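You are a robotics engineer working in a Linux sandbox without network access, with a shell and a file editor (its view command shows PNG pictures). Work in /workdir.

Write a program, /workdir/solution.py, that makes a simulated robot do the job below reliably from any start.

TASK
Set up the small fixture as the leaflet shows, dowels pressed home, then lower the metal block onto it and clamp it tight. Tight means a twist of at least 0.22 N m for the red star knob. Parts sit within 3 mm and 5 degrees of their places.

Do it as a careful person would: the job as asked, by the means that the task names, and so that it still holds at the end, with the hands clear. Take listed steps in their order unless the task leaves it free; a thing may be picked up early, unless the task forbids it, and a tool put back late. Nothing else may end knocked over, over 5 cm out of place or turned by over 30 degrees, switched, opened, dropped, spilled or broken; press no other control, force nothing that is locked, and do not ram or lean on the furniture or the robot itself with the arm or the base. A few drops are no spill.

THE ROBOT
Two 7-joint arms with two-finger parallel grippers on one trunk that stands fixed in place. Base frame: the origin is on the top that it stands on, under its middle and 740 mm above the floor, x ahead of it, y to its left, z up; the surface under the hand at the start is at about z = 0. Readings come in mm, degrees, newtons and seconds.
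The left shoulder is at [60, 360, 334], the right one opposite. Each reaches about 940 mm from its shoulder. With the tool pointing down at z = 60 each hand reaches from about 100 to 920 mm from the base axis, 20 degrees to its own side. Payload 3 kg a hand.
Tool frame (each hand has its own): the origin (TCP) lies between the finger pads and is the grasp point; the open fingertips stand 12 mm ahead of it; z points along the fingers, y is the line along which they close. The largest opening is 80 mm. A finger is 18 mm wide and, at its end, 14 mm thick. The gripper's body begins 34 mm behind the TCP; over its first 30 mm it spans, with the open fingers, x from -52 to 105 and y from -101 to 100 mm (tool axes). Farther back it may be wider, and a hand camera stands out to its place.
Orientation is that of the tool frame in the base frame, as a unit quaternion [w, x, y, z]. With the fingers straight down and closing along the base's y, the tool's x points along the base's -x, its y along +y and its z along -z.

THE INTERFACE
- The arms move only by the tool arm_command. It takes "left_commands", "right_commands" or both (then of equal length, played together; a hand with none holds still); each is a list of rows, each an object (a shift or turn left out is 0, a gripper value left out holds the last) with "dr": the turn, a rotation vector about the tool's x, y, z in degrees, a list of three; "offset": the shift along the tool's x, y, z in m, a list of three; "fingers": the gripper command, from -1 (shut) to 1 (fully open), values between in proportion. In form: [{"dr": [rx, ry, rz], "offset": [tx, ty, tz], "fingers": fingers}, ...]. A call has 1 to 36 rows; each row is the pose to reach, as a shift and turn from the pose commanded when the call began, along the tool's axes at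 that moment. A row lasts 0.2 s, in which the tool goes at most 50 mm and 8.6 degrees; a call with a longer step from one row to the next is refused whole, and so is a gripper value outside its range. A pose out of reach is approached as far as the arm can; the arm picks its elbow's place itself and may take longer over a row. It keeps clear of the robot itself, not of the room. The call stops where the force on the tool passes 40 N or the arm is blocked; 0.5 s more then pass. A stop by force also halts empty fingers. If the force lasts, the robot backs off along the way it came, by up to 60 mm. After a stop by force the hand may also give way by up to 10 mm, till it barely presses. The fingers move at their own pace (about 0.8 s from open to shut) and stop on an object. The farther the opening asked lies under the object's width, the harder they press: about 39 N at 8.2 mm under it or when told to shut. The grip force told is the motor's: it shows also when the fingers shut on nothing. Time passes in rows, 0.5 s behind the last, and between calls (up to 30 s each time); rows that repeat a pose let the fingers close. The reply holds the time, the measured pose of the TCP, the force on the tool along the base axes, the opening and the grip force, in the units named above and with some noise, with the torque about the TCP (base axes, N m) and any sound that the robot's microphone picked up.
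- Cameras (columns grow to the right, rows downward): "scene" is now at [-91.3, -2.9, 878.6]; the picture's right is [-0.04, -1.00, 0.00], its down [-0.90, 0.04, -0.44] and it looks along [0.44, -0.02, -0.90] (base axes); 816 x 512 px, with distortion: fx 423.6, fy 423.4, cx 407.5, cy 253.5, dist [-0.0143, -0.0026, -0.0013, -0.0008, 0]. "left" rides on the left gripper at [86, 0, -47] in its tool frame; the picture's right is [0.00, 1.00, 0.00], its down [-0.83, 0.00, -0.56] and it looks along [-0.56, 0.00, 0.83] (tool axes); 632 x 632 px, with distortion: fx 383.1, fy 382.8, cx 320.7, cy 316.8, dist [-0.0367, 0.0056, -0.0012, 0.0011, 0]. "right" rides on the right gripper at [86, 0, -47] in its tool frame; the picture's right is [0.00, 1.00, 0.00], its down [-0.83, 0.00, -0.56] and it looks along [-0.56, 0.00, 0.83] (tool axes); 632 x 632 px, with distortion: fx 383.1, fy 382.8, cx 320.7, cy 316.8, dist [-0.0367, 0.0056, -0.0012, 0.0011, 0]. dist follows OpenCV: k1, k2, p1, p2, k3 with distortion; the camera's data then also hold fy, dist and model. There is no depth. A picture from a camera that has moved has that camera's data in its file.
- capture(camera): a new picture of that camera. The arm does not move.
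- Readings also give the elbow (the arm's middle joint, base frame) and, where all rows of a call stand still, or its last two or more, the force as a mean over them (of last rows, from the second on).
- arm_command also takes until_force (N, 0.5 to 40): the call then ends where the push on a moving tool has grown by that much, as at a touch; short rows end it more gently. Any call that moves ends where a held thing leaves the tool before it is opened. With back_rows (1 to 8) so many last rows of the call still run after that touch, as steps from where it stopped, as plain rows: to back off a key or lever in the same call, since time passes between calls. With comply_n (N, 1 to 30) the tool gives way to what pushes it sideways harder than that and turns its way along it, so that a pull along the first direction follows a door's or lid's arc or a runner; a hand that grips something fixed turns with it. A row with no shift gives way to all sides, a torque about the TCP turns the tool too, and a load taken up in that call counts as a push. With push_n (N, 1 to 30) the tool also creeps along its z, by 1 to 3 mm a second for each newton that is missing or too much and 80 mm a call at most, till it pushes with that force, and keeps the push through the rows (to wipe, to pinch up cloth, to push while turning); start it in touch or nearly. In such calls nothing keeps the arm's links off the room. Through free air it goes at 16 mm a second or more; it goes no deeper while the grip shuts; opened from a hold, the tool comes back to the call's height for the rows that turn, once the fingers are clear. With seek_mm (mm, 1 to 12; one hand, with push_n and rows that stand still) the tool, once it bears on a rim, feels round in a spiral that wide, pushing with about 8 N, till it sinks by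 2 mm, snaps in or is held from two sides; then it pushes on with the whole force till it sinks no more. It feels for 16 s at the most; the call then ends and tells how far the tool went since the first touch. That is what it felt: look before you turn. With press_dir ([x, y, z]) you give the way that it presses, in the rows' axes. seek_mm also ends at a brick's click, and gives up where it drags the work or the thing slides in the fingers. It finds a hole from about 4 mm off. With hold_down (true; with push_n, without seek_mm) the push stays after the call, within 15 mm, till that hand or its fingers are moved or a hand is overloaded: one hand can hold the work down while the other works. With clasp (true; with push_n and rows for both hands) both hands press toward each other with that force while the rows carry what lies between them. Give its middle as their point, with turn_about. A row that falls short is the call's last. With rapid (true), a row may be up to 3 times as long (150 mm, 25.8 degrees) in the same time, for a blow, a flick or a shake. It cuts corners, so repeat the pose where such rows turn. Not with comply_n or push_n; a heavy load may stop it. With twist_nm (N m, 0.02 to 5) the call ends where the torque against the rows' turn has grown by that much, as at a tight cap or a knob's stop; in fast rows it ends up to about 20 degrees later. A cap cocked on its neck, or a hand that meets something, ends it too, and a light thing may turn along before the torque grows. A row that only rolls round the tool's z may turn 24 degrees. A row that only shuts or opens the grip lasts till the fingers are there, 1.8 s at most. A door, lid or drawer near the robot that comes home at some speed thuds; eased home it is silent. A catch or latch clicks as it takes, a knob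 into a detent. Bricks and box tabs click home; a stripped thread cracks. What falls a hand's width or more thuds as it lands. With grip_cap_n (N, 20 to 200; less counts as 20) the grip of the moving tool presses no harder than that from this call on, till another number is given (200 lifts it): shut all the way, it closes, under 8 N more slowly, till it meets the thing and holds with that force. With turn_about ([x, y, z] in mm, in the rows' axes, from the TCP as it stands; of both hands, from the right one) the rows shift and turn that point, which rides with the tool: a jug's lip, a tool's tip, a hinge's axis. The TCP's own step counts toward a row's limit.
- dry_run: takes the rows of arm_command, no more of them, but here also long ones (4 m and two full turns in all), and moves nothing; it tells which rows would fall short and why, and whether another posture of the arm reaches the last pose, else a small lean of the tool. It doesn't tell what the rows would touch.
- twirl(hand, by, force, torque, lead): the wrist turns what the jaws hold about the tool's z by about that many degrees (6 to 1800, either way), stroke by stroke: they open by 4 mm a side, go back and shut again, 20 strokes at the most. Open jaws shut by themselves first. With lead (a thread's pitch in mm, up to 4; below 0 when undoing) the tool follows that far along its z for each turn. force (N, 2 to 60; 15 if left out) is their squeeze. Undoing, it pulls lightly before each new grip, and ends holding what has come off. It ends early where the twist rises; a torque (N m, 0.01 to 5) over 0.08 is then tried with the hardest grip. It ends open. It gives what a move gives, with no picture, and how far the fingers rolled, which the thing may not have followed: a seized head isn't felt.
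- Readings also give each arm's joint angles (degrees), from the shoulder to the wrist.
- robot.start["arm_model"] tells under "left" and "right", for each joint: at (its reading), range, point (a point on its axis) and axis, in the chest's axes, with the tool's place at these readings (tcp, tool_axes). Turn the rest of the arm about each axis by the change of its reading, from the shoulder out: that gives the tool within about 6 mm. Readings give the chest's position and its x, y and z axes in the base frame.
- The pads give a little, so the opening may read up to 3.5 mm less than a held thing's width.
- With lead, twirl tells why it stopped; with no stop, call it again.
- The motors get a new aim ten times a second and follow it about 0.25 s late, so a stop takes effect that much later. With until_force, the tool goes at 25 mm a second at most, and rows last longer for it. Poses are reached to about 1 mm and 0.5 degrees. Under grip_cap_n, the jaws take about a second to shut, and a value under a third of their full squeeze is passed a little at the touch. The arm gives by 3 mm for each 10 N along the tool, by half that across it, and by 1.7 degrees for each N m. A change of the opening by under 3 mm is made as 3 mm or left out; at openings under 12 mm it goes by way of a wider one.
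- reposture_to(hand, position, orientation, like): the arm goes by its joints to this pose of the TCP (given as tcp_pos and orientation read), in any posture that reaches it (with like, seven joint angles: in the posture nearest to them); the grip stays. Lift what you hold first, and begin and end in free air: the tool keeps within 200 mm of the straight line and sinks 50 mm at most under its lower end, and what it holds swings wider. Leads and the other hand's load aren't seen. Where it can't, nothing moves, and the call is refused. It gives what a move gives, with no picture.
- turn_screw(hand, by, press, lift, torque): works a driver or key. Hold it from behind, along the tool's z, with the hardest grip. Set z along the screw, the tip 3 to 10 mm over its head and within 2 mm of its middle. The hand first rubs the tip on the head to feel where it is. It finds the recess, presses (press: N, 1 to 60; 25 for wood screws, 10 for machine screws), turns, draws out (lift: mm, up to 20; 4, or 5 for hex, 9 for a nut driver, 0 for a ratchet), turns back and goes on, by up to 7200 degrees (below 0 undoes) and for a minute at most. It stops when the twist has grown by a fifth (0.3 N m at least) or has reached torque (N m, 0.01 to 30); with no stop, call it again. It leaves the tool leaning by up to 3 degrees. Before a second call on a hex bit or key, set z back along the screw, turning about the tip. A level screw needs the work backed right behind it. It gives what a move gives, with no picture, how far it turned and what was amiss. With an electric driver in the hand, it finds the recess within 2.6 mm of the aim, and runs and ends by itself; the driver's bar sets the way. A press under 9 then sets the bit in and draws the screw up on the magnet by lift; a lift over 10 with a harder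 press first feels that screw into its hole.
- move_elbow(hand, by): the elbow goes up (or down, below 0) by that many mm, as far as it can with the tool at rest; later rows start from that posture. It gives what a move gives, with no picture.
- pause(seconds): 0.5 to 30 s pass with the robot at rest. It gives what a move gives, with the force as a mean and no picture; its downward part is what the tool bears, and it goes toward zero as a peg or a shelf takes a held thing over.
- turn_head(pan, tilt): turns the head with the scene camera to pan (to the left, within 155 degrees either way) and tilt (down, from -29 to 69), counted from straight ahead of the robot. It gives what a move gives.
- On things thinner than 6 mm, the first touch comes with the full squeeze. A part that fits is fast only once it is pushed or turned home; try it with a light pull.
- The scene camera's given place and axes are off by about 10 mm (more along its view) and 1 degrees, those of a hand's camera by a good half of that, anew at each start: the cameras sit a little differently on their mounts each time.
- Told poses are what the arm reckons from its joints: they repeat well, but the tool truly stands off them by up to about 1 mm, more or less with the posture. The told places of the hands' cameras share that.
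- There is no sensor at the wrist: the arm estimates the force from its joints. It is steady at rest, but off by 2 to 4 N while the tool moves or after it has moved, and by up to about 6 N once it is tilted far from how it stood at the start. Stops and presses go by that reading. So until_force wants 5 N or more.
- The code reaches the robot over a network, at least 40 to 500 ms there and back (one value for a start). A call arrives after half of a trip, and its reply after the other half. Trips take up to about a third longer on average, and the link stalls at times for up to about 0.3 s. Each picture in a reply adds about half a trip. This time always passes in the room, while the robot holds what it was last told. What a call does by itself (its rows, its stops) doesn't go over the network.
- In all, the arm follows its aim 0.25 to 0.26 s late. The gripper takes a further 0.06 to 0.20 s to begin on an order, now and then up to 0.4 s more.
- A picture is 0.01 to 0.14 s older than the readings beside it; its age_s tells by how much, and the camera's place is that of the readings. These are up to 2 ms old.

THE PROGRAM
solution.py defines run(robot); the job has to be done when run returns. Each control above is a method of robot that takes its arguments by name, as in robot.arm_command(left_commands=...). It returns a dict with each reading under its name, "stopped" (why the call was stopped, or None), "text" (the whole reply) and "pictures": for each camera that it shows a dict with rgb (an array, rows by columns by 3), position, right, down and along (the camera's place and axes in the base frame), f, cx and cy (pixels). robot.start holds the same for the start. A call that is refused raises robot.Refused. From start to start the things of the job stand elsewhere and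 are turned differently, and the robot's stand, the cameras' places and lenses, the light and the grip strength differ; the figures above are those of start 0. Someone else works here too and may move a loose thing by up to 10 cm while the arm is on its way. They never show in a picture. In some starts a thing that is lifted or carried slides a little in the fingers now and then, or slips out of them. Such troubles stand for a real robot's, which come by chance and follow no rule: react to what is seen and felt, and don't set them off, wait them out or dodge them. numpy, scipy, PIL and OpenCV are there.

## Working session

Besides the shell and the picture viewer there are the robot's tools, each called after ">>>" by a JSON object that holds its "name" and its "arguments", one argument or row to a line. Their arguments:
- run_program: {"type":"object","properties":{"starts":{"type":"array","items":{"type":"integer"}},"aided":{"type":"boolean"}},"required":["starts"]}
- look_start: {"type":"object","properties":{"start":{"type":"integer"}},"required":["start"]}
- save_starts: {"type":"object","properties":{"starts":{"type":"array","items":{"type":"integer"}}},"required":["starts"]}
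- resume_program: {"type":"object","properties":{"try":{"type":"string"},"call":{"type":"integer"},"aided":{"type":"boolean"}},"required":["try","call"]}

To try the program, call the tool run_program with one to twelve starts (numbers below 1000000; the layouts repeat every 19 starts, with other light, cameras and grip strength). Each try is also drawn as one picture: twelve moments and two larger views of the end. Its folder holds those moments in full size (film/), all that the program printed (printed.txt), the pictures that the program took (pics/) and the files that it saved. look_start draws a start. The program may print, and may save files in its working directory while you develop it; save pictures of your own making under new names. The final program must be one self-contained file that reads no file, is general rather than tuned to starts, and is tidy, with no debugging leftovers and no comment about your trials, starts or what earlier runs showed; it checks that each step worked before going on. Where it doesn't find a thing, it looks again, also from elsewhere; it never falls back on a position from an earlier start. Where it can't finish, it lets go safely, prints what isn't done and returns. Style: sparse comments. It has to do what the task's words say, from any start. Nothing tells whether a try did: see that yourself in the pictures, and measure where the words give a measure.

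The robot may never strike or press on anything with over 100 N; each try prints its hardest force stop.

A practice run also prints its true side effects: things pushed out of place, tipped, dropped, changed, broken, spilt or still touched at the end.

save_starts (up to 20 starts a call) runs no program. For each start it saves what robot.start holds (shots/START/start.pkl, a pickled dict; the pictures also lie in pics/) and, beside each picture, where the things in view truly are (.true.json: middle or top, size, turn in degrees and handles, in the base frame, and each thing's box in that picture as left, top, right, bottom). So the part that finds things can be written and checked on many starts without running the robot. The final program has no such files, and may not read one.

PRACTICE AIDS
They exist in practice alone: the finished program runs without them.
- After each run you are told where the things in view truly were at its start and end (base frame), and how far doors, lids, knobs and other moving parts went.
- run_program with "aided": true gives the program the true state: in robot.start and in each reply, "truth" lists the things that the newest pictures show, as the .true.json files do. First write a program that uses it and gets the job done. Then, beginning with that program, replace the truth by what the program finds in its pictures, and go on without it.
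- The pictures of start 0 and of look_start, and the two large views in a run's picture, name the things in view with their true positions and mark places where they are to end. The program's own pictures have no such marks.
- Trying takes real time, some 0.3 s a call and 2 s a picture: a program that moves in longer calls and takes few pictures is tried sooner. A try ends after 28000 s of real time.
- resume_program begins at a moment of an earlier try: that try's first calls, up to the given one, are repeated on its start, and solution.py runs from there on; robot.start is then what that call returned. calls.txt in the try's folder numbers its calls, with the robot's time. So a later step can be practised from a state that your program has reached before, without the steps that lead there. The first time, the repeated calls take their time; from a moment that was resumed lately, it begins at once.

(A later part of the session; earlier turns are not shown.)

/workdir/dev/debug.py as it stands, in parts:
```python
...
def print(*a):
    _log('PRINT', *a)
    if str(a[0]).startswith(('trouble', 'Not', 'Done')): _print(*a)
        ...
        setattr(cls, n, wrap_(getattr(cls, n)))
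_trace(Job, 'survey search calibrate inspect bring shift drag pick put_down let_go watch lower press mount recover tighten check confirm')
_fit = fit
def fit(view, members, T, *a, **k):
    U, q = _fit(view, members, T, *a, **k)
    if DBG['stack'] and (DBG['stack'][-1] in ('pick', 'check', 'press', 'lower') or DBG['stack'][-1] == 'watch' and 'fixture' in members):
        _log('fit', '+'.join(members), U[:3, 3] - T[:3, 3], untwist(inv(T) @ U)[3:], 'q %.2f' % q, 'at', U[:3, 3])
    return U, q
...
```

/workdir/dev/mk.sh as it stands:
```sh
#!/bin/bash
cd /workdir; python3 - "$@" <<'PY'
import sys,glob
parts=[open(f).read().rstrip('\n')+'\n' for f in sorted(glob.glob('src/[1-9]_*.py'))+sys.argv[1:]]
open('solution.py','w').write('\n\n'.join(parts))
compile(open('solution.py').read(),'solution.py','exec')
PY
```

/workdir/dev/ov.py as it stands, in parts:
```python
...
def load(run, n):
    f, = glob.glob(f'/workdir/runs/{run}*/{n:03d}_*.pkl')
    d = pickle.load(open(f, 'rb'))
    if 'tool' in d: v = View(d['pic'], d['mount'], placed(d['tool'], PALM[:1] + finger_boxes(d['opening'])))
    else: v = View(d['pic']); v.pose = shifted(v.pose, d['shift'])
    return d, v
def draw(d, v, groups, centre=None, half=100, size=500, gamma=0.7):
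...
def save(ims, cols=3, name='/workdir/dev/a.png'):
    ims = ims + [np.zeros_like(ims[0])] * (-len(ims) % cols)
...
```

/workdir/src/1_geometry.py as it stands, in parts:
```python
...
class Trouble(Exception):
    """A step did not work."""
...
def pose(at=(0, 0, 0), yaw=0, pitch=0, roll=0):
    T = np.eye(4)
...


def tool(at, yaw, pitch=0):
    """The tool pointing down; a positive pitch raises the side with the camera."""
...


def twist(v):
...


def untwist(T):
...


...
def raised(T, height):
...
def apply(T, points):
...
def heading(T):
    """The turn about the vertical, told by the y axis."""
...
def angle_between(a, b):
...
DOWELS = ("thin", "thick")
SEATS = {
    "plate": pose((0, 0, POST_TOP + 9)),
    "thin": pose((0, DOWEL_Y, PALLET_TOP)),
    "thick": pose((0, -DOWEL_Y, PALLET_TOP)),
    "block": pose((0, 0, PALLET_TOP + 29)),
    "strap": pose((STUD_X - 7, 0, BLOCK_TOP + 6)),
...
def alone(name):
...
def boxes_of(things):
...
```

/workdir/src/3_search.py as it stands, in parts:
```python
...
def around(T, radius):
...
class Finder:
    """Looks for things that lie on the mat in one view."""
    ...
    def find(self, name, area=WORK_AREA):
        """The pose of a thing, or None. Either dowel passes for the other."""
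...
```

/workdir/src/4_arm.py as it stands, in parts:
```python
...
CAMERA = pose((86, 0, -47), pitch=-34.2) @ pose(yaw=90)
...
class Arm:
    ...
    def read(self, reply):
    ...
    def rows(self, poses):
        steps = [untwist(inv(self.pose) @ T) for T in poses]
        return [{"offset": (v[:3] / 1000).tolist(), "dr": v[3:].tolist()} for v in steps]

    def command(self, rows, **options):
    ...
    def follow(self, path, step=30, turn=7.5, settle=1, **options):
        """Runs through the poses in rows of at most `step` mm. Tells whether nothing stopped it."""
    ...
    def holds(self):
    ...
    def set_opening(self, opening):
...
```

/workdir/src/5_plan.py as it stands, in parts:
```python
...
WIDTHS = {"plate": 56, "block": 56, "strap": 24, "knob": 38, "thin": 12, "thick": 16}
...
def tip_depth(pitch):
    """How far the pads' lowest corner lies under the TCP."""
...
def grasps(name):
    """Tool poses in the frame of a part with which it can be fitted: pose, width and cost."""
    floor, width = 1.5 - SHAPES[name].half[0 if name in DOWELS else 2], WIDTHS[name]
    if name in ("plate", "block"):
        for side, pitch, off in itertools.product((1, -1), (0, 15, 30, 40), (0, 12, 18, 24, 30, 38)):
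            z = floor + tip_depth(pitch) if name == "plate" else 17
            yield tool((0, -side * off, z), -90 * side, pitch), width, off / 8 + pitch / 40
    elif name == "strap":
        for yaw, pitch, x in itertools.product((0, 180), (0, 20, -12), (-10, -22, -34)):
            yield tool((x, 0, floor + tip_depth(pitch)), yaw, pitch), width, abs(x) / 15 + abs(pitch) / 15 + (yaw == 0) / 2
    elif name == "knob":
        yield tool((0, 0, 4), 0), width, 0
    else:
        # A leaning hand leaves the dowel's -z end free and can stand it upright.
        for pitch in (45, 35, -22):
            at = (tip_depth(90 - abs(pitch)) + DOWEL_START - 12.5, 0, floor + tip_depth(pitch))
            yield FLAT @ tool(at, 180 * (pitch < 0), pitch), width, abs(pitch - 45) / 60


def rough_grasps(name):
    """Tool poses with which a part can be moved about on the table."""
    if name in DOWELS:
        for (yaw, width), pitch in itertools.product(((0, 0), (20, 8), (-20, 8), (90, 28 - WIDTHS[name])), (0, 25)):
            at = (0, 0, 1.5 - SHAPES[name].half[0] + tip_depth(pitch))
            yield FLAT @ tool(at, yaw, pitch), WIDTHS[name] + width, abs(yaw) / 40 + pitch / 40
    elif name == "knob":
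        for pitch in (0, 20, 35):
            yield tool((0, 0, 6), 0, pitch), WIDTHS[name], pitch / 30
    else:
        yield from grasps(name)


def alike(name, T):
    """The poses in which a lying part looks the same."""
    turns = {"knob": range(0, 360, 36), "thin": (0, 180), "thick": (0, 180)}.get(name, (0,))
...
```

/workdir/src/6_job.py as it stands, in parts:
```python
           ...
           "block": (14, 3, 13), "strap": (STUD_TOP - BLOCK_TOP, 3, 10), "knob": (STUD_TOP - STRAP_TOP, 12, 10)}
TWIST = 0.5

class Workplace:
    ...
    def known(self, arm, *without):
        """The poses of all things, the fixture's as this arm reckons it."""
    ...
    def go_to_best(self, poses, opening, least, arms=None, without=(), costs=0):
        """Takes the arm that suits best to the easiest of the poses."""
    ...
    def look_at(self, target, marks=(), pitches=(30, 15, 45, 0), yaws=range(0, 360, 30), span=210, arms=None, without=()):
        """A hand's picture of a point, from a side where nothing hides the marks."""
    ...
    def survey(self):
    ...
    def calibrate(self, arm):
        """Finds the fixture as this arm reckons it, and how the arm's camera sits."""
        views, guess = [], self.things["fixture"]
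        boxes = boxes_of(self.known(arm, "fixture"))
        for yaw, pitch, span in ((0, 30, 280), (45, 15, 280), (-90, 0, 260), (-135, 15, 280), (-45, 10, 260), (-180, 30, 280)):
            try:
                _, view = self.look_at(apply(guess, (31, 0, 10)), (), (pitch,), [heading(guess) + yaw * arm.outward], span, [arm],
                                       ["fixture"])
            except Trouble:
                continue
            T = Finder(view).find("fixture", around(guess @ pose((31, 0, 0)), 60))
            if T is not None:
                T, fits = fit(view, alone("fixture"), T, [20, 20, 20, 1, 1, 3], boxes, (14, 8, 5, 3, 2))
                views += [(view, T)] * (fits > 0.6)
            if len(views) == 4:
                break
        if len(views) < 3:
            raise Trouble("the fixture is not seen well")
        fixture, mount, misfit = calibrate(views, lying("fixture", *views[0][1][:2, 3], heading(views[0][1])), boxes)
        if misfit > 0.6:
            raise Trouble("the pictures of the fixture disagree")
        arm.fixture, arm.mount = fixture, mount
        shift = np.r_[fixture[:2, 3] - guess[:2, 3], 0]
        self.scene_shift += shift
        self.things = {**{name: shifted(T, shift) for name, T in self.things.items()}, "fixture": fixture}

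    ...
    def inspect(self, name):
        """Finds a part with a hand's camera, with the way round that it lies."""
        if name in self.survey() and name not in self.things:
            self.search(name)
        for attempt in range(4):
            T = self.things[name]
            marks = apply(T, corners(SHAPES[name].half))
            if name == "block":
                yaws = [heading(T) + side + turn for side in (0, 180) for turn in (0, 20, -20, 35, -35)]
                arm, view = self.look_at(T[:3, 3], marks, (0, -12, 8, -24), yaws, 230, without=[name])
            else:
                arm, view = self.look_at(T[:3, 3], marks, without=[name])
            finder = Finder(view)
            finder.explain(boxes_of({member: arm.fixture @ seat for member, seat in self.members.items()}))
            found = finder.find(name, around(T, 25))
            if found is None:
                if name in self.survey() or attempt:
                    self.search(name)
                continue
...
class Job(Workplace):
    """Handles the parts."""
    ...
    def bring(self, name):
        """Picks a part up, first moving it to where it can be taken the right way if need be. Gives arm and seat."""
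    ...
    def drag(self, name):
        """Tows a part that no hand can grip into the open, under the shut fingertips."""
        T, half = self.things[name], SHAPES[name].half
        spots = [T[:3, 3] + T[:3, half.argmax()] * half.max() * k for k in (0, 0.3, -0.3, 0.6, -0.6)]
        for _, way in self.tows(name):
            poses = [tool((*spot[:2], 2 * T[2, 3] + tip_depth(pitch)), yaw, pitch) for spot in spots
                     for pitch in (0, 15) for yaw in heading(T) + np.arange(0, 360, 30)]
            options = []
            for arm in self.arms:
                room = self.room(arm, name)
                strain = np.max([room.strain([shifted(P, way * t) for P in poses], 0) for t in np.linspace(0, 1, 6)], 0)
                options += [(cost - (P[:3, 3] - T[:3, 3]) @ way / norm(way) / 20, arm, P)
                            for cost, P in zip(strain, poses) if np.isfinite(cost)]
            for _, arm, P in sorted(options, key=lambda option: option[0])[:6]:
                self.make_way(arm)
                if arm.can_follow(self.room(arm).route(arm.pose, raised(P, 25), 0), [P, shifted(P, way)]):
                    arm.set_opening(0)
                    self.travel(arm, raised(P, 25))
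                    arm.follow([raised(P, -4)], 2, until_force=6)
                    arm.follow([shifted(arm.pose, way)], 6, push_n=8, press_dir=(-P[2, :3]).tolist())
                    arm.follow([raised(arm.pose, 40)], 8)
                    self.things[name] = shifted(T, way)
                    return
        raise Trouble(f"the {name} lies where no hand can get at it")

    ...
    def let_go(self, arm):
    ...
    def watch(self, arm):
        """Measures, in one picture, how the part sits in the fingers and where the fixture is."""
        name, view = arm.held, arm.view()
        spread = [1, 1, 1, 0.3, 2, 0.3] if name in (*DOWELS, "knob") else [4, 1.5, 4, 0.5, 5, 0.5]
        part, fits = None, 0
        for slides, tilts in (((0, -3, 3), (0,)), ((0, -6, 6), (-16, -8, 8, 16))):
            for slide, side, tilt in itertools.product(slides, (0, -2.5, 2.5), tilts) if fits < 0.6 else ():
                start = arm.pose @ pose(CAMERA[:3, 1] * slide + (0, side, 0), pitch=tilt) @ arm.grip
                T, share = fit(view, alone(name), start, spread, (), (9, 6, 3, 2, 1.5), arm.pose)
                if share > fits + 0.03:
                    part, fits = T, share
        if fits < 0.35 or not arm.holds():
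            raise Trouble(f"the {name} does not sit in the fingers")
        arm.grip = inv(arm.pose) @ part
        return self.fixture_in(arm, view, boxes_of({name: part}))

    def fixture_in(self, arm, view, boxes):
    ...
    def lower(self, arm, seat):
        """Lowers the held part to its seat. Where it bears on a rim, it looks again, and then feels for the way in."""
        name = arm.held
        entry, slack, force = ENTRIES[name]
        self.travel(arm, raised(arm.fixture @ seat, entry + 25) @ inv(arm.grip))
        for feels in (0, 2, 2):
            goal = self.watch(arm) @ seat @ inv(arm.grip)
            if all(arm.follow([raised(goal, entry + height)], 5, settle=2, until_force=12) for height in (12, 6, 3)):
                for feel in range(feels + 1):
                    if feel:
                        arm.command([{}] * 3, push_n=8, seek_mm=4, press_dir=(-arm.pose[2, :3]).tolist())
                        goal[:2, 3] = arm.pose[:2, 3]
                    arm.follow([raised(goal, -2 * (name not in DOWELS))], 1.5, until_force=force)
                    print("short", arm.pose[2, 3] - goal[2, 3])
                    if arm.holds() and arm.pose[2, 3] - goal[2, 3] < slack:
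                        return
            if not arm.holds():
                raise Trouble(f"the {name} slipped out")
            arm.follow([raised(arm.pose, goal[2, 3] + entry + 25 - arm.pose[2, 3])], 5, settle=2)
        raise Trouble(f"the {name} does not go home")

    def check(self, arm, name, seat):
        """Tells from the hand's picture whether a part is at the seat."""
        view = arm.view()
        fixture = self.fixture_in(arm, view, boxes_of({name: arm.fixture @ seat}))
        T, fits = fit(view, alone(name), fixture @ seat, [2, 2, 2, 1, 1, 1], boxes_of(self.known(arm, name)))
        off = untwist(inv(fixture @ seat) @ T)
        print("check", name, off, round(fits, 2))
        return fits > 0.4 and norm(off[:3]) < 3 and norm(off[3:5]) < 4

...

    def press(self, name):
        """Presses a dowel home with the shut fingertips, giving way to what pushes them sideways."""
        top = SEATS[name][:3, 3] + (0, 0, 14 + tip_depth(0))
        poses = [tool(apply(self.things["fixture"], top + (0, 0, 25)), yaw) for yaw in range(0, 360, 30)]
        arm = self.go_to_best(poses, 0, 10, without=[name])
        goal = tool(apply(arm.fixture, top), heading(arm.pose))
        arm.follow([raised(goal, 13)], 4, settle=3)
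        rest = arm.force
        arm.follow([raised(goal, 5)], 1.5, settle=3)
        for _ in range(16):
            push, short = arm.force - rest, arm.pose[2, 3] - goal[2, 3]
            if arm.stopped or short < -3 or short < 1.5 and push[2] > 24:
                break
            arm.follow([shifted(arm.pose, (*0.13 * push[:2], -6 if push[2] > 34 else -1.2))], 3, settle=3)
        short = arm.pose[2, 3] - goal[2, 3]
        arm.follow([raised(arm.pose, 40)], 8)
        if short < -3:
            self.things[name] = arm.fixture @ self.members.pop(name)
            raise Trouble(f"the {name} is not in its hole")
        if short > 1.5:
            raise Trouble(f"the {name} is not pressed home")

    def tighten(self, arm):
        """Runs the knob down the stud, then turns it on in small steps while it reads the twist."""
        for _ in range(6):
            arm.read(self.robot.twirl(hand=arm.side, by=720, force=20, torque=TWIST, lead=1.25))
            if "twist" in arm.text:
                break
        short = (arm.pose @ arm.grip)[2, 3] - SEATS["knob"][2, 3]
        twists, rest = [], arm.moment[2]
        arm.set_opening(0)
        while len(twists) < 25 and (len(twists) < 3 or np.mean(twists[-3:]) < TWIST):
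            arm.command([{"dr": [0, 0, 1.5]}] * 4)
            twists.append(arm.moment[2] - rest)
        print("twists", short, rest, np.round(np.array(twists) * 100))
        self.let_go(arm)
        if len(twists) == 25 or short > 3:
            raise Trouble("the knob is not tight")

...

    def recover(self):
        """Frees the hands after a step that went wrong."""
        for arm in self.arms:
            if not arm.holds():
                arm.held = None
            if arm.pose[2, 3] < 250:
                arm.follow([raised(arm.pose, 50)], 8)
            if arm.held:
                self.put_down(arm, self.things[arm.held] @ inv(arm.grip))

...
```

```bash
cd /workdir && sed -n '338,378p;417,424p;441,451p' runs/015_start0/log.txt | grep -vE "^ *(>|=)" | sed -E 's/ +/ /g' | cut -c1-210; grep -A12 "> calibrate" runs/015_start0/log.txt | grep -E "^ +\[" ; cat > solution.py <<'EOF'
import numpy as np
def run(robot):
    print(robot.start['right_joint angles'])
    for sign in (1, -1):
        for wrap in (0, 1):
            rows = []
            for a in range(15, 271, 15):
                rows.append({"dr": [0, 0, sign * (a - 360 if wrap and a > 180 else a)]})
            try: print(sign, wrap, robot.dry_run(right_commands=rows)['text'].split('\n')[0][:260])
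            except robot.Refused as e: print(e)
EOF
```

```text
 pic 042 left #273 ([465.0, 114.0, 6.0], -171.0, 0)
 fit strap [ 0.5 -0.6 0.8] [ 0. -0. 0.3] q 0.75 at [465. 109.7 7. ]
 #274 t534 arm_co l [459. 143.5 15.5] f [ 0.4 -0.5 0.3] o 23.8 
 #275 t536 arm_co l [459.2 144. 40.7] f [ 1.3 -1. -1.3] o 23.8 
 grip [-30.9 0. 16.1] [-21. 0. -97.8]
 #277 t542 arm_co l [345.5 -0.6 199. ] f [ 1.2 0.5 -4.4] o 23.5 
 pic 043 left #278 ([376.0, 0.0, 187.0], -90.0, 4)
 fit fixture+plate+thin+thick+block [0.1 1. 0.9] [-0.2 0.1 -0. ] q 0.89 at [324.1 -0.1 1.1]
 grip [-30.2 0. 5.6] [ -2.3 -0.1 -100. ]
 #279 t544 arm_co l [349.7 -0.5 185.8] f [ 0.9 0.3 -2.2] o 23.5 {'until_force': 12} stopped in row 5 (left hand): TOUCH
 #280 t545 arm_co l [349.8 -0.9 195.3] f [ 0.5 -0.3 -2.1] o 23.5 
 pic 044 left #281 ([378.0, -1.0, 177.0], -90.0, 14)
 fit fixture+plate+thin+thick+block [0.1 0.8 0.9] [-0.2 0.1 0. ] q 0.91 at [324.1 -0.4 1.1]
 grip [-29.8 -0.9 5.7] [ -2.8 0. -100. ]
 #282 t547 arm_co l [351.4 -0. 184. ] f [ 2.4 -1.3 2.6] o 23.5 {'until_force': 12} 
 #283 t549 arm_co l [352.3 -0. 176.7] f [10.3 -3. 1. ] o 23.5 {'until_force': 12} 
 #284 t550 arm_co l [351.5 -0.2 174.6] f [16.3 -4.1 1.3] o 23.8 {'until_force': 12} 
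 #285 t553 arm_co l [349.9 -0.1 161.9] f [ 2.8 -2. -5.6] o 23.8 {'until_force': 10} stopped in row 11 (left hand): TOUCH
 PRINT short 24.025221246453725
 #286 t559 arm_co l [349. -0.4 142.2] f [ 3.3 -1.5 -2. ] o 23.8 {'push_n': 8, 'seek_mm': 4, 'press_dir': [0.029941766014346054, 0.01014720951738272, 0.999500137462198]} the left tool went since the first touch:
 #287 t560 arm_co l [349.1 -0.2 142. ] f [ 2.1 -1.2 -2.7] o 23.8 {'until_force': 10} stopped in row 3 (left hand): TOUCH
 PRINT short 4.1252212464537195
 #288 t569 arm_co l [349.3 -1.1 142.1] f [ 1.5 1.2 -2.5] o 23.8 {'push_n': 8, 'seek_mm': 4, 'press_dir': [0.034005492302878415, 0.007929549769121342, 0.9993901884317747]} the left tool went since the first touc
 #289 t570 arm_co l [349.3 -1.1 142.1] f [ 1.4 -0.5 -1.9] o 23.8 {'until_force': 10} stopped in row 3 (left hand): TOUCH
 PRINT short 4.225221246453714
 #290 t573 arm_co l [349. -0.8 195.1] f [-1. -0.4 -2.3] o 23.8 
 pic 045 left #291 ([379.0, 0.0, 186.0], -90.0, 0)
 fit fixture+plate+thin+thick+block [0.3 1. 0.9] [-0.2 0.2 0. ] q 0.88 at [324.3 -0.2 1.1]
 grip [-31.2 -0. 9.6] [ -3.7 -0.2 -99.9]
 #292 t575 arm_co l [348.3 0.2 186.2] f [ 0.1 -0.7 -1.9] o 23.8 {'until_force': 12} 
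 #293 t576 arm_co l [348.5 0.3 179.6] f [-1. -1.2 -3.2] o 23.8 {'until_force': 12} 
 #294 t578 arm_co l [348.1 -0.6 177.2] f [-0.2 -2.4 -2.7] o 23.8 {'until_force': 12} 
 #295 t584 arm_co l [349.3 0.1 141.8] f [ 1.8 -2.4 -2.4] o 23.8 {'until_force': 10} stopped in row 27 (left hand): TOUCH
 pic 051 right #320 ([391.0, 0.0, 196.0], 125.0, 0)
 fit fixture+plate+thin+thick+block+strap [-0. -0.1 0.5] [-0.3 -0.2 0.1] q 0.90 at [325.6 0.5 0.7]
 grip [ 0.6 -1. 3.4] [ 1.1 -0.2 -100. ]
 #321 t626 arm_co r [386.1 0.2 185.5] f [ 3.5 0. -1. ] o 38.4 {'until_force': 12} 
 #322 t628 arm_co r [386.5 0.1 180.3] f [ 1.9 0.7 -0.1] o 38.4 {'until_force': 12} 
 #323 t629 arm_co r [386.7 0.3 177. ] f [1.8 0. 0.9] o 38.4 {'until_force': 12} 
 #333 t689 twirl r [387.5 -0.4 159.6] f [ 2. 0.4 -0.1] o 58.3 {'by': 720, 'force': 20, 'torque': 0.5, 'lead': 1.25} fingers rolled: 720.0 | strokes: 5
 #334 t742 twirl r [387.2 -0.3 157.5] f [ 0.4 2.2 -1.3] o 58.3 {'by': 720, 'force': 20, 'torque': 0.5, 'lead': 1.25} fingers rolled: 720.0 | strokes: 5
 #335 t796 twirl r [387.3 -0.3 156. ] f [ 1.8 1.1 -1.4] o 58.3 {'by': 720, 'force': 20, 'torque': 0.5, 'lead': 1.25} fingers rolled: 720.0 | strokes: 5
 #336 t839 twirl r [390. -2.8 154.8] f [-0.2 0.6 0.7] o 37.4 {'by': 720, 'force': 20, 'torque': 0.5, 'lead': 1.25} stopped: the force on the tool passed its limit at 47 N (the readings are from after the stop);
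 #337 t854 twirl r [387.3 -4.5 154.6] f [ 0.7 1.7 -1.6] o 57.1 {'by': 720, 'force': 20, 'torque': 0.5, 'lead': 1.25} fingers rolled: 38.0 | strokes: 2 | stopped: the twist at the wrist rose to the torque asked 
 #338 t856 arm_co r [387.2 -4.6 154.5] f [ 1.2 0.8 -0.3] o 37.0 
 #339 t858 arm_co r [387.1 -4.6 154.5] f [ 1.8 2. -1.7] o 37.0 
 #340 t859 arm_co r [387. -4.6 154.4] f [-0.1 0.4 -1.4] o 37.2 
 #341 t860 arm_co r [386.9 -4.6 154.4] f [ 0.3 1.2 -0.9] o 37.2 
 #342 t862 arm_co r [386.8 -4.6 154.4] f [-1.4 0.2 -0.3] o 37.2 
  [324.   -1.2   0.2  -0.1   0.1  -0.4] [-3.6 -1.6  0.8 -0.1 -0.1  0.4]
  [325.6   0.6   0.3  -0.1   0.   -0.6] [ 0.1  2.7 -1.6 -0.1  0.3  0.9]
```

>>> {"name": "resume_program", "arguments": {
  "try": "015_start1",
  "call": 286
}}

```text
start 1: the program ran to its end; ended at 535 s after 4 calls; force stops 0; side effects: fx strap is still touched; picture: runs/016_start1/film.png
truly, at the start (base frame, mm): pallet plate middle [191.0, 182.0, 9.0], turned 170.0 degrees; metal block middle [256.0, -305.0, 29.0], turned 151.0 degrees; clamp strap middle [394.0, -452.0, 6.0], turned 107.0 degrees; thin dowel middle [354.0, 129.0, 6.0], turned 161.0 degrees; thick dowel middle [384.0, 78.0, 8.0], turned -137.0 degrees; red star knob middle [602.0, -300.0, 12.0], turned 88.0 degrees; leaflet middle [587.0, -14.0, 133.0], turned -93.0 degrees; dowel holder middle [415.0, 170.0, 8.0], turned -90.0 degrees
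truly, at the end (base frame, mm): pallet plate middle [325.0, -50.0, 59.0], turned -90.0 degrees; metal block middle [325.0, -51.0, 97.0], turned -90.0 degrees; clamp strap middle [440.0, -400.0, 31.0], turned 75.0 degrees; thin dowel middle [325.0, -17.0, 68.0], turned -146.0 degrees; thick dowel middle [325.0, -83.0, 68.0], turned -88.0 degrees; red star knob middle [602.0, -300.0, 12.0], turned 88.0 degrees; leaflet middle [587.0, -14.0, 133.0], turned -93.0 degrees
[-17.1, 16.3, 7.9, 155.5, -11.9, 9.0, 17.1]
1 0 right hand would fall short: row 12, 13, 14, 15, 16, 17, 18 (row 12: joint 7 at its end (1 is at the shoulder); short by 0.0 mm and 15.0 degrees; another posture of the arm reaches the last pose)
1 1 right hand would fall short: row 12, 13 (row 12: joint 7 at its end (1 is at the shoulder); short by 0.0 mm and 15.0 degrees; another posture of the arm reaches the last pose)
-1 0 every row is in reach
-1 1 every row is in reach
```

```bash
cd /workdir && cat > dev/t14.py <<'EOF'
from ov import *
ims = []
for run, n in (('015_start0', 43), ('015_start0', 44), ('015_start0', 45), ('013', 57)):
    d, v = load(run, n)
    name = d['held']; print(name, [(t['centre'], t['tilt']) for t in d['truth'] if name and name in t['name']])
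    if name != 'strap': continue
    best = []
    for tilt in (-16, -8, 0, 8, 16):
      for s in (-4, 0, 4):
        T, q = fit(v, alone(name), d['tool'] @ pose((s, 0, 0), pitch=tilt) @ d['grip'], [4, 1.5, 4, 0.5, 5, 0.5], (), (9, 6, 3, 2, 1.5), d['tool'])
        best.append((q, T))
    best.sort(key=lambda b: -b[0])
    for q, T in best[:15:2]: print('  ', round(q, 2), T[:3, 3], untwist(T)[3:])
    T = best[0][1]
    ims.append(draw(d, v, [(alone(name), T, (255, 0, 0)), (alone(name), d['tool'] @ d['grip'], (0, 255, 0))], None, 316, 620, 0.55))
save(ims[:2], 2)
EOF
cd dev && python3 t14.py
```

```text
strap [([376.0, 0.0, 187.0], 4)]
   0.65 [376.23  -0.83 199.7 ] [  0.1  -10.48  -0.65]
   0.6 [381.45  -1.07 199.45] [  0.05 -14.17  -0.21]
   0.57 [376.96  -0.52 195.44] [ 0.14 -5.   -0.27]
   0.55 [376.81  -0.92 185.17] [ 0.14  7.89 -0.74]
   0.48 [375.54  -0.68 179.  ] [ 0.21 15.62 -0.5 ]
   0.42 [376.77  -0.54 193.14] [-0.1  -7.88 -0.27]
   0.39 [376.42  -0.95 183.43] [ 0.1   6.58 -0.78]
   0.33 [378.82  -0.19 181.28] [-0.02 15.74 -0.49]
strap [([378.0, -1.0, 177.0], 14)]
   0.92 [378.86  -1.47 178.23] [-0.31 14.84 -0.69]
   0.7 [379.4   -1.37 196.09] [-0.38 -7.84 -0.65]
   0.66 [379.53  -1.07 199.64] [ -0.33 -13.64  -0.23]
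   0.55 [379.59  -1.56 184.41] [-0.32  7.31 -0.82]
   0.43 [377.2   -1.12 200.42] [ -0.3  -21.99  -0.41]
   0.41 [379.76  -1.68 189.35] [-0.31 -1.45 -0.96]
   0.38 [379.63  -0.4  182.49] [-0.22 13.59  0.61]
   0.36 [380.34  -1.74 192.18] [-0.27  1.16 -1.04]
strap [([379.0, 0.0, 186.0], 0)]
   0.92 [380.46  -0.74 186.41] [-0.12  0.53 -0.19]
   0.72 [378.38  -1.09 199.23] [ -0.17 -16.58  -0.66]
   0.68 [380.36  -1.47 188.52] [-0.36 -2.19 -1.07]
   0.51 [380.01  -1.35 182.68] [-0.37  5.63 -0.93]
   0.48 [380.3   -1.01 186.38] [-0.31  5.66 -0.54]
   0.41 [379.44  -1.34 198.91] [ -0.14 -11.81  -0.95]
   0.38 [380.51  -0.94 187.52] [-0.24  7.09 -0.44]
   0.32 [379.42  -1.88 181.33] [-0.38 13.82 -1.54]
strap [([381.0, -50.0, 189.0], 0)]
   0.86 [382.02 -50.04 189.13] [-0.17 -0.11  2.3 ]
   0.81 [382.03 -50.05 188.94] [-0.18  0.2   2.29]
   0.75 [385.7  -50.03 185.67] [-0.26  4.92  2.09]
   0.72 [385.59 -49.89 189.25] [-0.16 -0.19  2.29]
   0.68 [381.28 -49.57 189.67] [-0.17  5.19  1.91]
   0.62 [381.33 -49.64 189.78] [-0.2   4.73  1.84]
   0.47 [379.69 -50.32 190.62] [-0.11 -2.62  1.95]
   0.28 [376.17 -49.83 189.26] [-0.21  7.21  1.59]
```

View /workdir/dev/a.png

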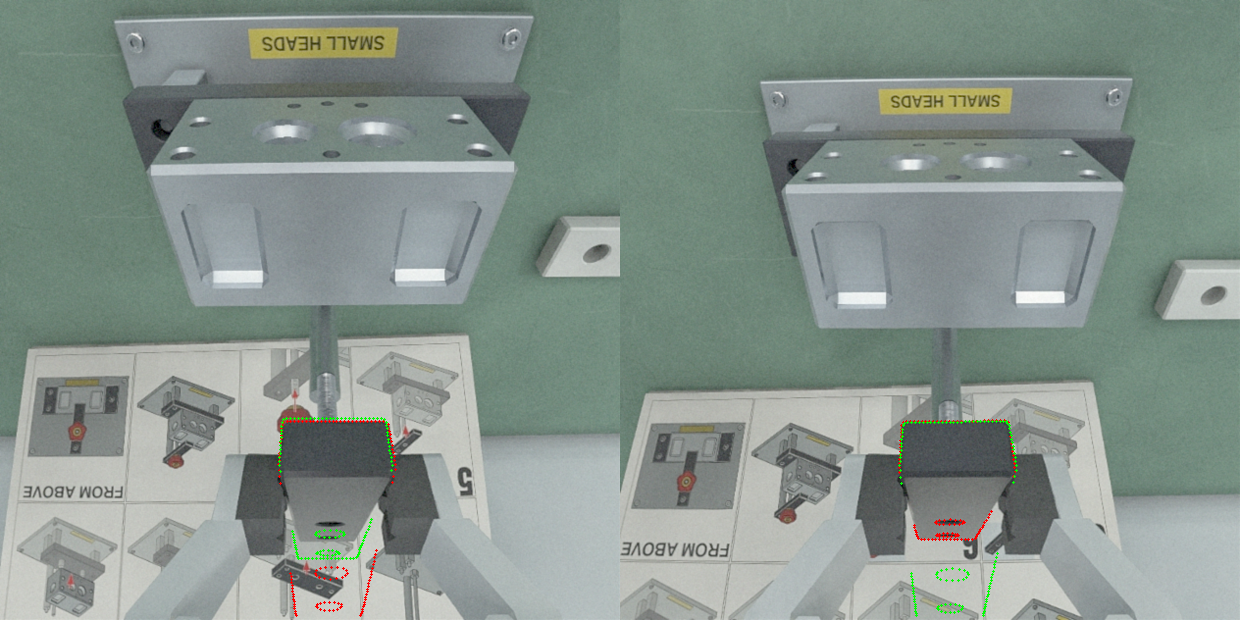

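```bash
cd /workdir && cat > solution.py <<'EOF'
import numpy as np
from scipy.spatial.transform import Rotation
def run(robot):
    def yaw():
        r = robot.capture(camera="right")
        return [(t['centre'], t['yaw']) for t in r['truth'] if 'knob' in t['name']]
    r = robot.twirl(hand='right', by=720, force=20, torque=0.08, lead=1.25)
    print(r['text'].split('\n')[-3:], r['stopped'], r['right_tcp_pos'], r['right_joint angles'][6], yaw(), [k for k in r if 'left' not in k and 'right' not in k])
    r = robot.pause(seconds=1); rest = np.array(r['right_contact_force']); print('open', r['right_moment'], rest)
    r = robot.arm_command(right_commands=[{"fingers": -1}] * 4)
    for k in range(20):
        w, x, y, z = r['right_orientation']; R = Rotation.from_quat([x, y, z, w]).as_matrix()
        f = (np.array(r['right_contact_force']) - rest) * (1, 1, 0)
        r = robot.arm_command(right_commands=[{"dr": [0, 0, 4], "offset": (0.1e-3 * f @ R).tolist()}] * 5)
        print(k, r['right_moment'][2], r['right_gripper_width'], r['right_tcp_pos'][:2], r['right_contact_force'][:2], yaw()[0][1] if k % 3 == 0 else '', r['stopped'] or '')
        if r['right_moment'][2] > 0.8: break
EOF
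```

```text
(no output)
```

>>> {"name": "resume_program", "arguments": {
  "try": "015_start0",
  "call": 335,
  "aided": true
}}

```text
start 0: the program ran to its end; ended at 843 s after 31 calls; force stops 0; side effects: fx knob is still touched; picture: runs/017_start0/film.png
truly, at the start (base frame, mm): pallet plate middle [294.0, 360.0, 9.0], turned 144.0 degrees; metal block middle [273.0, -206.0, 29.0], turned -56.0 degrees; clamp strap middle [477.0, 22.0, 6.0], turned -171.0 degrees; thin dowel middle [211.0, 139.0, 6.0], turned 12.0 degrees; thick dowel middle [354.0, 168.0, 8.0], turned -37.0 degrees; red star knob middle [366.0, -382.0, 12.0], turned 69.0 degrees; leaflet middle [621.0, -71.0, 133.0], turned -88.0 degrees; dowel holder middle [415.0, 220.0, 8.0], turned -90.0 degrees
truly, at the end (base frame, mm): pallet plate middle [325.0, 0.0, 59.0], turned -90.0 degrees; metal block middle [325.0, 1.0, 97.0], turned -90.0 degrees; clamp strap middle [380.0, 0.0, 132.0], turned -91.0 degrees; thick dowel middle [325.0, -33.0, 68.0], turned -71.0 degrees; red star knob middle [387.0, 0.0, 150.0], turned 82.0 degrees; leaflet middle [621.0, -71.0, 133.0], turned -88.0 degrees; dowel holder middle [415.0, 220.0, 8.0], turned -90.0 degrees
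['fingers rolled: 0.0', 'strokes: 2', 'stopped: the twist at the wrist rose to the torque asked for'] the twist at the wrist rose to the torque asked for [386.3, -0.2, 153.2] 55.8 [([387.0, 0.0, 150.0], 122.0)] ['stopped', 'text', 'clock', 'chest position', 'chest axes', 'head pan, tilt', 'fingers rolled', 'strokes', 'truth', 'pictures']
open [-0.13, 0.1, 0.06] [ 0.6  0.9 -1.3]
0 0.11 38.4 [386.3, -0.2] [1.8, 1.9] 118.0 
1 0.17 38.4 [386.3, -0.1] [2.0, 1.3]  
2 0.09 38.4 [386.3, 0.0] [1.0, 1.0]  
3 0.22 38.4 [386.3, 0.0] [-0.6, -1.4] 107.0 
4 0.15 38.4 [386.3, 0.1] [0.5, 1.2]  
5 0.28 38.4 [386.4, 0.3] [1.9, 6.9]  
6 0.21 38.4 [386.5, 0.3] [-3.1, -0.8] 96.0 
7 0.49 38.4 [386.5, 0.4] [-0.9, 1.2]  
8 0.59 38.4 [386.5, 0.5] [-0.4, 1.9]  
9 0.6 38.4 [385.9, 0.9] [-1.1, 4.8] 89.0 
10 0.51 37.9 [385.1, 1.9] [-0.6, 7.7]  
11 0.21 37.4 [384.7, 2.9] [-3.4, 4.0]  
12 0.3 36.5 [384.2, 4.0] [-3.1, 6.0] 89.0 
13 0.74 36.5 [384.1, 4.5] [-3.0, 7.9]  
14 0.73 36.5 [384.2, 4.6] [2.9, 8.6]  
15 0.55 37.0 [384.3, 5.6] [-1.1, 6.4] 84.0 
16 0.57 37.2 [384.2, 6.4] [-2.0, 8.7]  
17 0.55 37.2 [384.4, 7.5] [5.1, 11.0]  
18 0.46 37.2 [384.8, 8.7] [3.6, 11.6] 82.0 
19 0.27 36.5 [385.6, 10.3] [3.3, 10.5]
```

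```bash
cd /workdir && python3 - <<'EOF'
p='src/6_job.py'
s=open(p).read()
def rep(a,b):
    global s
    assert s.count(a)==1,(s.count(a),a)
    s=s.replace(a,b)
def between(a,b,new):
    global s
    i=s.index(a); j=s.index(b,i); s=s[:i]+new+s[j:]

rep('''            T = Finder(view).find("fixture", around(guess @ pose((31, 0, 0)), 60))
            if T is not None:
                T, fits = fit(view, alone("fixture"), T, [20, 20, 20, 1, 1, 3], boxes, (14, 8, 5, 3, 2))
                views += [(view, T)] * (fits > 0.6)
''','''            for depth in (0, 12, -12, 24, -24):
                view.pose = view.told @ pose((0, 0, depth))
                T = Finder(view).find("fixture", around(guess @ pose((31, 0, 0)), 60))
                if T is not None:
                    T, fits = fit(view, alone("fixture"), T, [20, 20, 20, 1, 1, 3], boxes, (14, 8, 5, 3, 2))
                    if fits > 0.7:
                        views.append((view, T))
                        break
''')
between('''        part, fits = None, 0
''','''        if fits < 0.35 or''','''        part, fits = None, 0
        for slide in (0, -3, 3, -7, 7):
            for side, tilt in itertools.product((0, -2.5, 2.5), (0, -5, 5, -10, 10, -16, 16)) if fits < 0.8 else ():
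                start = arm.pose @ pose(CAMERA[:3, 1] * slide + (0, side, 0), pitch=tilt) @ arm.grip
                T, share = fit(view, alone(name), start, spread, (), (9, 6, 3, 2, 1.5), arm.pose)
                if share - abs(tilt) / 300 > fits + 0.02:
                    part, fits = T, share - abs(tilt) / 300
        print("watch", round(fits, 2))
''')
rep('''                    print("short", arm.pose[2, 3] - goal[2, 3])
                    if arm.holds() and arm.pose[2, 3] - goal[2, 3] < slack:
                        return
''','''                    short = arm.pose[2, 3] - goal[2, 3]
                    print("short", round(short, 1))
                    if arm.holds() and short < slack:
                        return raised(seat, short if name in (*DOWELS, "knob") else 0)
''')
between('    def check(self, arm, name, seat):','    def press(self, name):','''    def measure(self, arm, name, seat):
        """How far a part is off a seat, along the fixture's axes, by the hand's picture. None if it is not there."""
        view = arm.view()
        fixture = self.fixture_in(arm, view, boxes_of({name: arm.fixture @ seat}))
        T, fits = max((fit(view, alone(name), fixture @ raised(seat, lift), [2, 2, 4, 1, 1, 1], boxes_of(self.known(arm, name)))
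                       for lift in (0, -3, 3)), key=lambda found: round(found[1], 1))
        T = inv(fixture) @ T
        print("check", name, T[:3, 3] - seat[:3, 3], round(angle_between(T[:3, 2], seat[:3, 2]), 1), round(fits, 2))
        return T[:3, 3] - seat[:3, 3] if fits > 0.4 and angle_between(T[:3, 2], seat[:3, 2]) < 4 else None

    def confirm(self, arm, name, seat):
        for again in (False, True):
            if again:
                arm, _ = self.look_at(apply(arm.fixture, seat[:3, 3]), pitches=(15, 0, 30), without=[name])
            off = self.measure(arm, name, seat)
            if off is not None and norm(off) < 3:
                return
        raise Trouble(f"the {name} is not at its place")

    def go_over(self, point, opening, name):
        """Sets a hand upright 25 mm over a point of the fixture. Gives the arm and the tool's pose at that point."""
        poses = [tool(apply(self.things["fixture"], point + (0, 0, 25)), yaw) for yaw in range(0, 360, 30)]
        arm = self.go_to_best(poses, opening, 10, without=[name])
        return arm, tool(apply(arm.fixture, point), heading(arm.pose))

''')
between('''        top = SEATS[name][:3, 3] + (0, 0, 14 + tip_depth(0))''','''        arm.follow([raised(goal, 13)], 4, settle=3)''','''        arm, goal = self.go_over(SEATS[name][:3, 3] + (0, 0, 14 + tip_depth(0)), 0, name)
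''')
between('    def tighten(self, arm):','    def recover(self):','''    def tighten(self):
        """Runs the knob down the stud until it takes the twist."""
        arm, goal = self.go_over(SEATS["knob"][:3, 3] + (0, 0, 15), 58, "knob")
        off = self.measure(arm, "knob", raised(SEATS["knob"], 5))
        if off is None:
            raise Trouble("the knob is not seen on the stud")
        arm.follow([raised(goal, max(off[2], -5) - 6)], 4, until_force=12)
        for _ in range(9):
            arm.read(self.robot.twirl(hand=arm.side, by=720, force=20, torque=TWIST / 2, lead=1.25))
            if arm.stopped and self.takes_twist(arm):
                arm.follow([raised(arm.pose, 45)], 8)
                return self.confirm(arm, "knob", SEATS["knob"])
        raise Trouble("the knob does not get tight")

    def takes_twist(self, arm):
        """Turns the knob on in small steps. Tells whether the twist rose to its mark."""
        rest, twists, start = [], [0, 0, 0], arm.pose
        for _ in range(3):
            arm.read(self.robot.pause(seconds=0.5))
            rest.append(arm.moment[2])
        arm.set_opening(0)
        while len(twists) < 30 and np.mean(twists[-3:]) < TWIST and not arm.stopped:
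            arm.command([{"dr": [0, 0, 2]}] * 4)
            twists.append(arm.moment[2] - np.mean(rest))
        print("twists", np.round(np.array(rest) * 100), np.round(np.array(twists[3:]) * 100))
        arm.set_opening(58)
        arm.follow([start])
        return np.mean(twists[-3:]) >= TWIST

    def mount(self, name):
        if name not in self.members:
            arm, seat = self.bring(name)
            seat = self.lower(arm, seat)
            self.let_go(arm)
            self.confirm(arm, name, seat)
            self.members[name] = SEATS[name]
            del self.things[name]
        if name in DOWELS:
            self.press(name)
        elif name == "knob":
            self.tighten()

''')
rep("TWIST = 0.5","TWIST = 0.45")
rep("for pitch in (0, 15) for yaw in heading(T)","for pitch in (0, 15, 35, 55) for yaw in heading(T)")
rep('''        self.survey()
        for arm in self.arms:
            self.calibrate(arm)''','''        self.survey()
        for pan, tilt in ((0, 62), (0, 52), (12, 66), (-12, 66)):
            if not {"fixture", "leaflet"} <= self.things.keys():
                self.robot.turn_head(pan=pan, tilt=tilt)
                self.survey()
        if "fixture" not in self.things:
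            raise Trouble("the fixture is nowhere to be seen")
        for arm in self.arms:
            self.calibrate(arm)''')
open(p,'w').write(s)

p='src/4_arm.py'
s=open(p).read()
rep('''        steps = [untwist(inv(self.pose) @ T) for T in poses]
        return [{"offset": (v[:3] / 1000).tolist(), "dr": v[3:].tolist()} for v in steps]
''','''        rows, turn = [], np.zeros(3)
        for T in poses:
            v = untwist(inv(self.pose) @ T)
            long_way = v[3:] * (1 - 360 / (norm(v[3:]) + 1e-9))
            turn = long_way if norm(v[3:]) > 1 and norm(long_way - turn) < norm(v[3:] - turn) else v[3:]
            rows.append({"offset": (v[:3] / 1000).tolist(), "dr": turn.tolist()})
        return rows
''')
open(p,'w').write(s)

p='src/5_plan.py'
s=open(p).read()
rep('''        for yaw, pitch, x in itertools.product((0, 180), (0, 20, -12), (-10, -22, -34)):
            yield tool((x, 0, floor + tip_depth(pitch)), yaw, pitch), width, abs(x) / 15 + abs(pitch) / 15 + (yaw == 0) / 2
''','''        for yaw, pitch, x in itertools.product((0, 180), (0, 20, -12), (0, -10, -20)):
            yield tool((x, 0, floor + tip_depth(pitch)), yaw, pitch), width, abs(x) / 15 + abs(pitch) / 15 + (yaw == 0) / 2
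''')
rep("(90, 28 - WIDTHS[name])), (0, 25)):","(90, 28 - WIDTHS[name])), (0, 25, 45, 60)):")
rep("for pitch in (0, 20, 35):","for pitch in (0, 20, 35, 50):")
rep('''    else:
        yield from grasps(name)
''','''    else:
        yield from grasps(name)
        for yaw, pitch, x in itertools.product((0, 180), (0, 20, 40, 55), (0, -20, 20, -34, 34)) if name == "strap" else ():
            yield tool((x, 0, tip_depth(pitch) - 4.5), yaw, pitch), WIDTHS[name], abs(x) / 15 + pitch / 15
''')
open(p,'w').write(s)

p='dev/debug.py'
s=open(p).read()
s=s.replace("tighten check confirm","tighten confirm").replace("('pick', 'check', 'press', 'lower')","('pick',)")
s+='''
_work = Job.work
def _work2(self):
    if self.robot.start['clock'] < 1: return _work(self)
    path = open('/workdir/dev/resume.txt').read().strip()
    st = pickle.load(open(path, 'rb'))
    self.things, self.members, self.scene_shift = st['things'], st['members'], st['scene_shift']
    for a, (m, f) in zip(self.arms, st['arms']): a.mount, a.fixture = m, f
    self.calibrate = lambda arm: None
    first = path.split('state_')[1].split('_')[0]
    global STEPS
    STEPS = STEPS[STEPS.index(first):]
    _work(self)
Job.work = _work2
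'''
open(p,'w').write(s)
EOF
dev/mk.sh dev/debug.py; ls runs/015_start1/*.st runs/015_start3/*.st; ls /workdir/runs/015_start1/state_strap_* | head -1 > dev/resume.txt
```

```text
runs/015_start1/state_block_195.st
runs/015_start1/state_plate_41.st
runs/015_start1/state_plate_55.st
runs/015_start1/state_strap_232.st
runs/015_start1/state_strap_294.st
runs/015_start1/state_strap_321.st
runs/015_start1/state_strap_348.st
runs/015_start1/state_thick_140.st
runs/015_start1/state_thin_86.st
runs/015_start3/state_plate_45.st
runs/015_start3/state_thin_106.st
runs/015_start3/state_thin_117.st
runs/015_start3/state_thin_127.st
runs/015_start3/state_thin_79.st
```

>>> {"name": "run_program", "arguments": {
  "starts": [1,2,3,4,5,6],
  "aided": true
}}

```text
start 1: the program ran to its end; ended at 467 s after 223 calls; force stops 0; side effects: none; picture: runs/018_start1/film.png
truly, at the start (base frame, mm): pallet plate middle [191.0, 182.0, 9.0], turned 170.0 degrees; metal block middle [256.0, -305.0, 29.0], turned 151.0 degrees; clamp strap middle [394.0, -452.0, 6.0], turned 107.0 degrees; thin dowel middle [354.0, 129.0, 6.0], turned 161.0 degrees; thick dowel middle [384.0, 78.0, 8.0], turned -137.0 degrees; red star knob middle [602.0, -300.0, 12.0], turned 88.0 degrees; leaflet middle [587.0, -14.0, 133.0], turned -93.0 degrees; dowel holder middle [415.0, 170.0, 8.0], turned -90.0 degrees
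truly, at the end (base frame, mm): pallet plate middle [325.0, -50.0, 59.0], turned -90.0 degrees; metal block middle [256.0, -305.0, 29.0], turned 151.0 degrees; clamp strap middle [394.0, -452.0, 6.0], turned 107.0 degrees; thin dowel middle [325.0, -17.0, 68.0], turned 73.0 degrees; thick dowel middle [325.0, -82.0, 76.0], turned -86.0 degrees; red star knob middle [602.0, -300.0, 12.0], turned 88.0 degrees
trouble: the thick is not at its place
trouble: no hand can get there
trouble: no hand can get there
trouble: no hand can get there

start 2: the program ran to its end; ended at 788 s after 376 calls; force stops 0; side effects: none; picture: runs/018_start2/film.png
truly, at the start (base frame, mm): pallet plate middle [245.0, 259.0, 9.0], turned 41.0 degrees; metal block middle [147.0, -57.0, 29.0], turned 180.0 degrees; clamp strap middle [179.0, -253.0, 6.0], turned 63.0 degrees; thin dowel middle [301.0, 420.0, 6.0], turned 106.0 degrees; thick dowel middle [168.0, 54.0, 8.0], turned -172.0 degrees; red star knob middle [405.0, -249.0, 12.0], turned 110.0 degrees; leaflet middle [623.0, -6.0, 133.0], turned -88.0 degrees; dowel holder middle [415.0, 270.0, 8.0], turned -90.0 degrees
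truly, at the end (base frame, mm): pallet plate middle [325.0, 50.0, 59.0], turned -90.0 degrees; metal block middle [189.0, -26.0, 28.0], turned 148.0 degrees; clamp strap middle [179.0, -253.0, 6.0], turned 63.0 degrees; thin dowel middle [325.0, 83.0, 68.0], turned 69.0 degrees; red star knob middle [405.0, -249.0, 12.0], turned 110.0 degrees; dowel holder middle [415.0, 270.0, 8.0], turned -90.0 degrees; leaflet middle [623.0, -6.0, 133.0], turned -88.0 degrees
trouble: the thick was not lifted
trouble: the right arm was stopped on its way: stopped in row 4 (right hand): the held thing left the tool; the commanded pose is now the measured one
trouble: the right arm was stopped on its way: stopped in row 9 (right hand): the held thing left the tool; the commanded pose is now the measured one
trouble: the block was not gripped well
trouble: the block was not gripped well
trouble: the block is no longer where it was

start 3: the program ran to its end; ended at 5658 s after 3098 calls; force stops 0; side effects: none; picture: runs/018_start3/film.png
truly, at the start (base frame, mm): pallet plate middle [293.0, 187.0, 9.0], turned 180.0 degrees; metal block middle [339.0, -334.0, 29.0], turned 104.0 degrees; clamp strap middle [231.0, -277.0, 6.0], turned 8.0 degrees; thin dowel middle [220.0, 1.0, 6.0], turned 38.0 degrees; thick dowel middle [315.0, 24.0, 8.0], turned 113.0 degrees; leaflet middle [587.0, -58.0, 133.0], turned -81.0 degrees; dowel holder middle [415.0, 70.0, 8.0], turned -90.0 degrees
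truly, at the end (base frame, mm): pallet plate middle [325.0, -150.0, 59.0], turned -90.0 degrees; metal block middle [325.0, -149.0, 97.0], turned -90.0 degrees; clamp strap middle [261.0, -281.0, 6.0], turned 11.0 degrees; thin dowel middle [325.0, -117.0, 68.0], turned 92.0 degrees; thick dowel middle [325.0, -183.0, 69.0], turned 169.0 degrees; leaflet middle [587.0, -58.0, 133.0], turned -81.0 degrees; dowel holder middle [415.0, 70.0, 8.0], turned -90.0 degrees
trouble: the left arm was stopped on its way: stopped in row 19 (left hand): the held thing left the tool; the commanded pose is now the measured one
trouble: the strap cannot be taken the right way
trouble: the strap cannot be taken the right way
trouble: the strap cannot be taken the right way
trouble: the strap cannot be taken the right way

start 4: the program ran to its end; ended at 910 s after 381 calls; force stops 0; side effects: none; picture: runs/018_start4/film.png
truly, at the start (base frame, mm): pallet plate middle [149.0, 163.0, 9.0], turned -87.0 degrees; metal block middle [267.0, -259.0, 29.0], turned -42.0 degrees; clamp strap middle [397.0, -311.0, 6.0], turned 20.0 degrees; thin dowel middle [262.0, 160.0, 6.0], turned 25.0 degrees; thick dowel middle [306.0, 195.0, 8.0], turned 6.0 degrees; red star knob middle [206.0, -114.0, 12.0], turned -63.0 degrees; leaflet middle [553.0, -61.0, 133.0], turned -87.0 degrees; dowel holder middle [365.0, 220.0, 8.0], turned -90.0 degrees
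truly, at the end (base frame, mm): pallet plate middle [275.0, 0.0, 59.0], turned -90.0 degrees; metal block middle [275.0, 0.0, 97.0], turned -90.0 degrees; clamp strap middle [330.0, 0.0, 132.0], turned -90.0 degrees; red star knob middle [337.0, 0.0, 150.0], turned 97.0 degrees
trouble: the thin is no longer where it was
Done

start 5: the program ran to its end; ended at 1113 s after 458 calls; force stops 0; side effects: none; picture: runs/018_start5/film.png
truly, at the start (base frame, mm): pallet plate middle [377.0, 263.0, 9.0], turned 164.0 degrees; metal block middle [168.0, -106.0, 29.0], turned 160.0 degrees; clamp strap middle [432.0, -319.0, 6.0], turned -139.0 degrees; thin dowel middle [231.0, 18.0, 6.0], turned -175.0 degrees; thick dowel middle [175.0, 56.0, 8.0], turned 23.0 degrees; red star knob middle [459.0, -512.0, 12.0], turned -117.0 degrees; dowel holder middle [415.0, 120.0, 8.0], turned -90.0 degrees; leaflet middle [626.0, -42.0, 133.0], turned -88.0 degrees
truly, at the end (base frame, mm): pallet plate middle [325.0, -100.0, 59.0], turned -90.0 degrees; metal block middle [325.0, -100.0, 97.0], turned -90.0 degrees; clamp strap middle [380.0, -100.0, 132.0], turned -90.0 degrees; red star knob middle [387.0, -100.0, 150.0], turned -87.0 degrees
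trouble: the right arm was stopped on its way: stopped in row 4 (right hand): the held thing left the tool; the commanded pose is now the measured one
trouble: the left arm was stopped on its way: stopped in row 4 (left hand): the held thing left the tool; the commanded pose is now the measured one
trouble: the right arm was stopped on its way: stopped in row 11 (right hand): the held thing left the tool; the commanded pose is now the measured one
trouble: the strap was not lifted
Done

start 6: the program ran to its end; ended at 1663 s after 935 calls; force stops 2, the hardest at 40 N; side effects: none; picture: runs/018_start6/film.png
truly, at the start (base frame, mm): pallet plate middle [76.0, 140.0, 9.0], turned -46.0 degrees; metal block middle [205.0, -197.0, 29.0], turned -11.0 degrees; clamp strap middle [343.0, -392.0, 6.0], turned -141.0 degrees; thin dowel middle [298.0, 193.0, 6.0], turned -25.0 degrees; thick dowel middle [210.0, -104.0, 8.0], turned 30.0 degrees; red star knob middle [375.0, -202.0, 12.0], turned -110.0 degrees; leaflet middle [549.0, -34.0, 133.0], turned -97.0 degrees; dowel holder middle [365.0, 220.0, 8.0], turned -90.0 degrees
truly, at the end (base frame, mm): pallet plate middle [275.0, 0.0, 59.0], turned -90.0 degrees; metal block middle [274.0, 0.0, 97.0], turned -90.0 degrees; clamp strap middle [330.0, 0.0, 132.0], turned -90.0 degrees; red star knob middle [337.0, 0.0, 150.0], turned 16.0 degrees
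trouble: the plate cannot be taken the right way
trouble: the thick cannot be taken the right way
trouble: the knob is no longer where it was
Done
```

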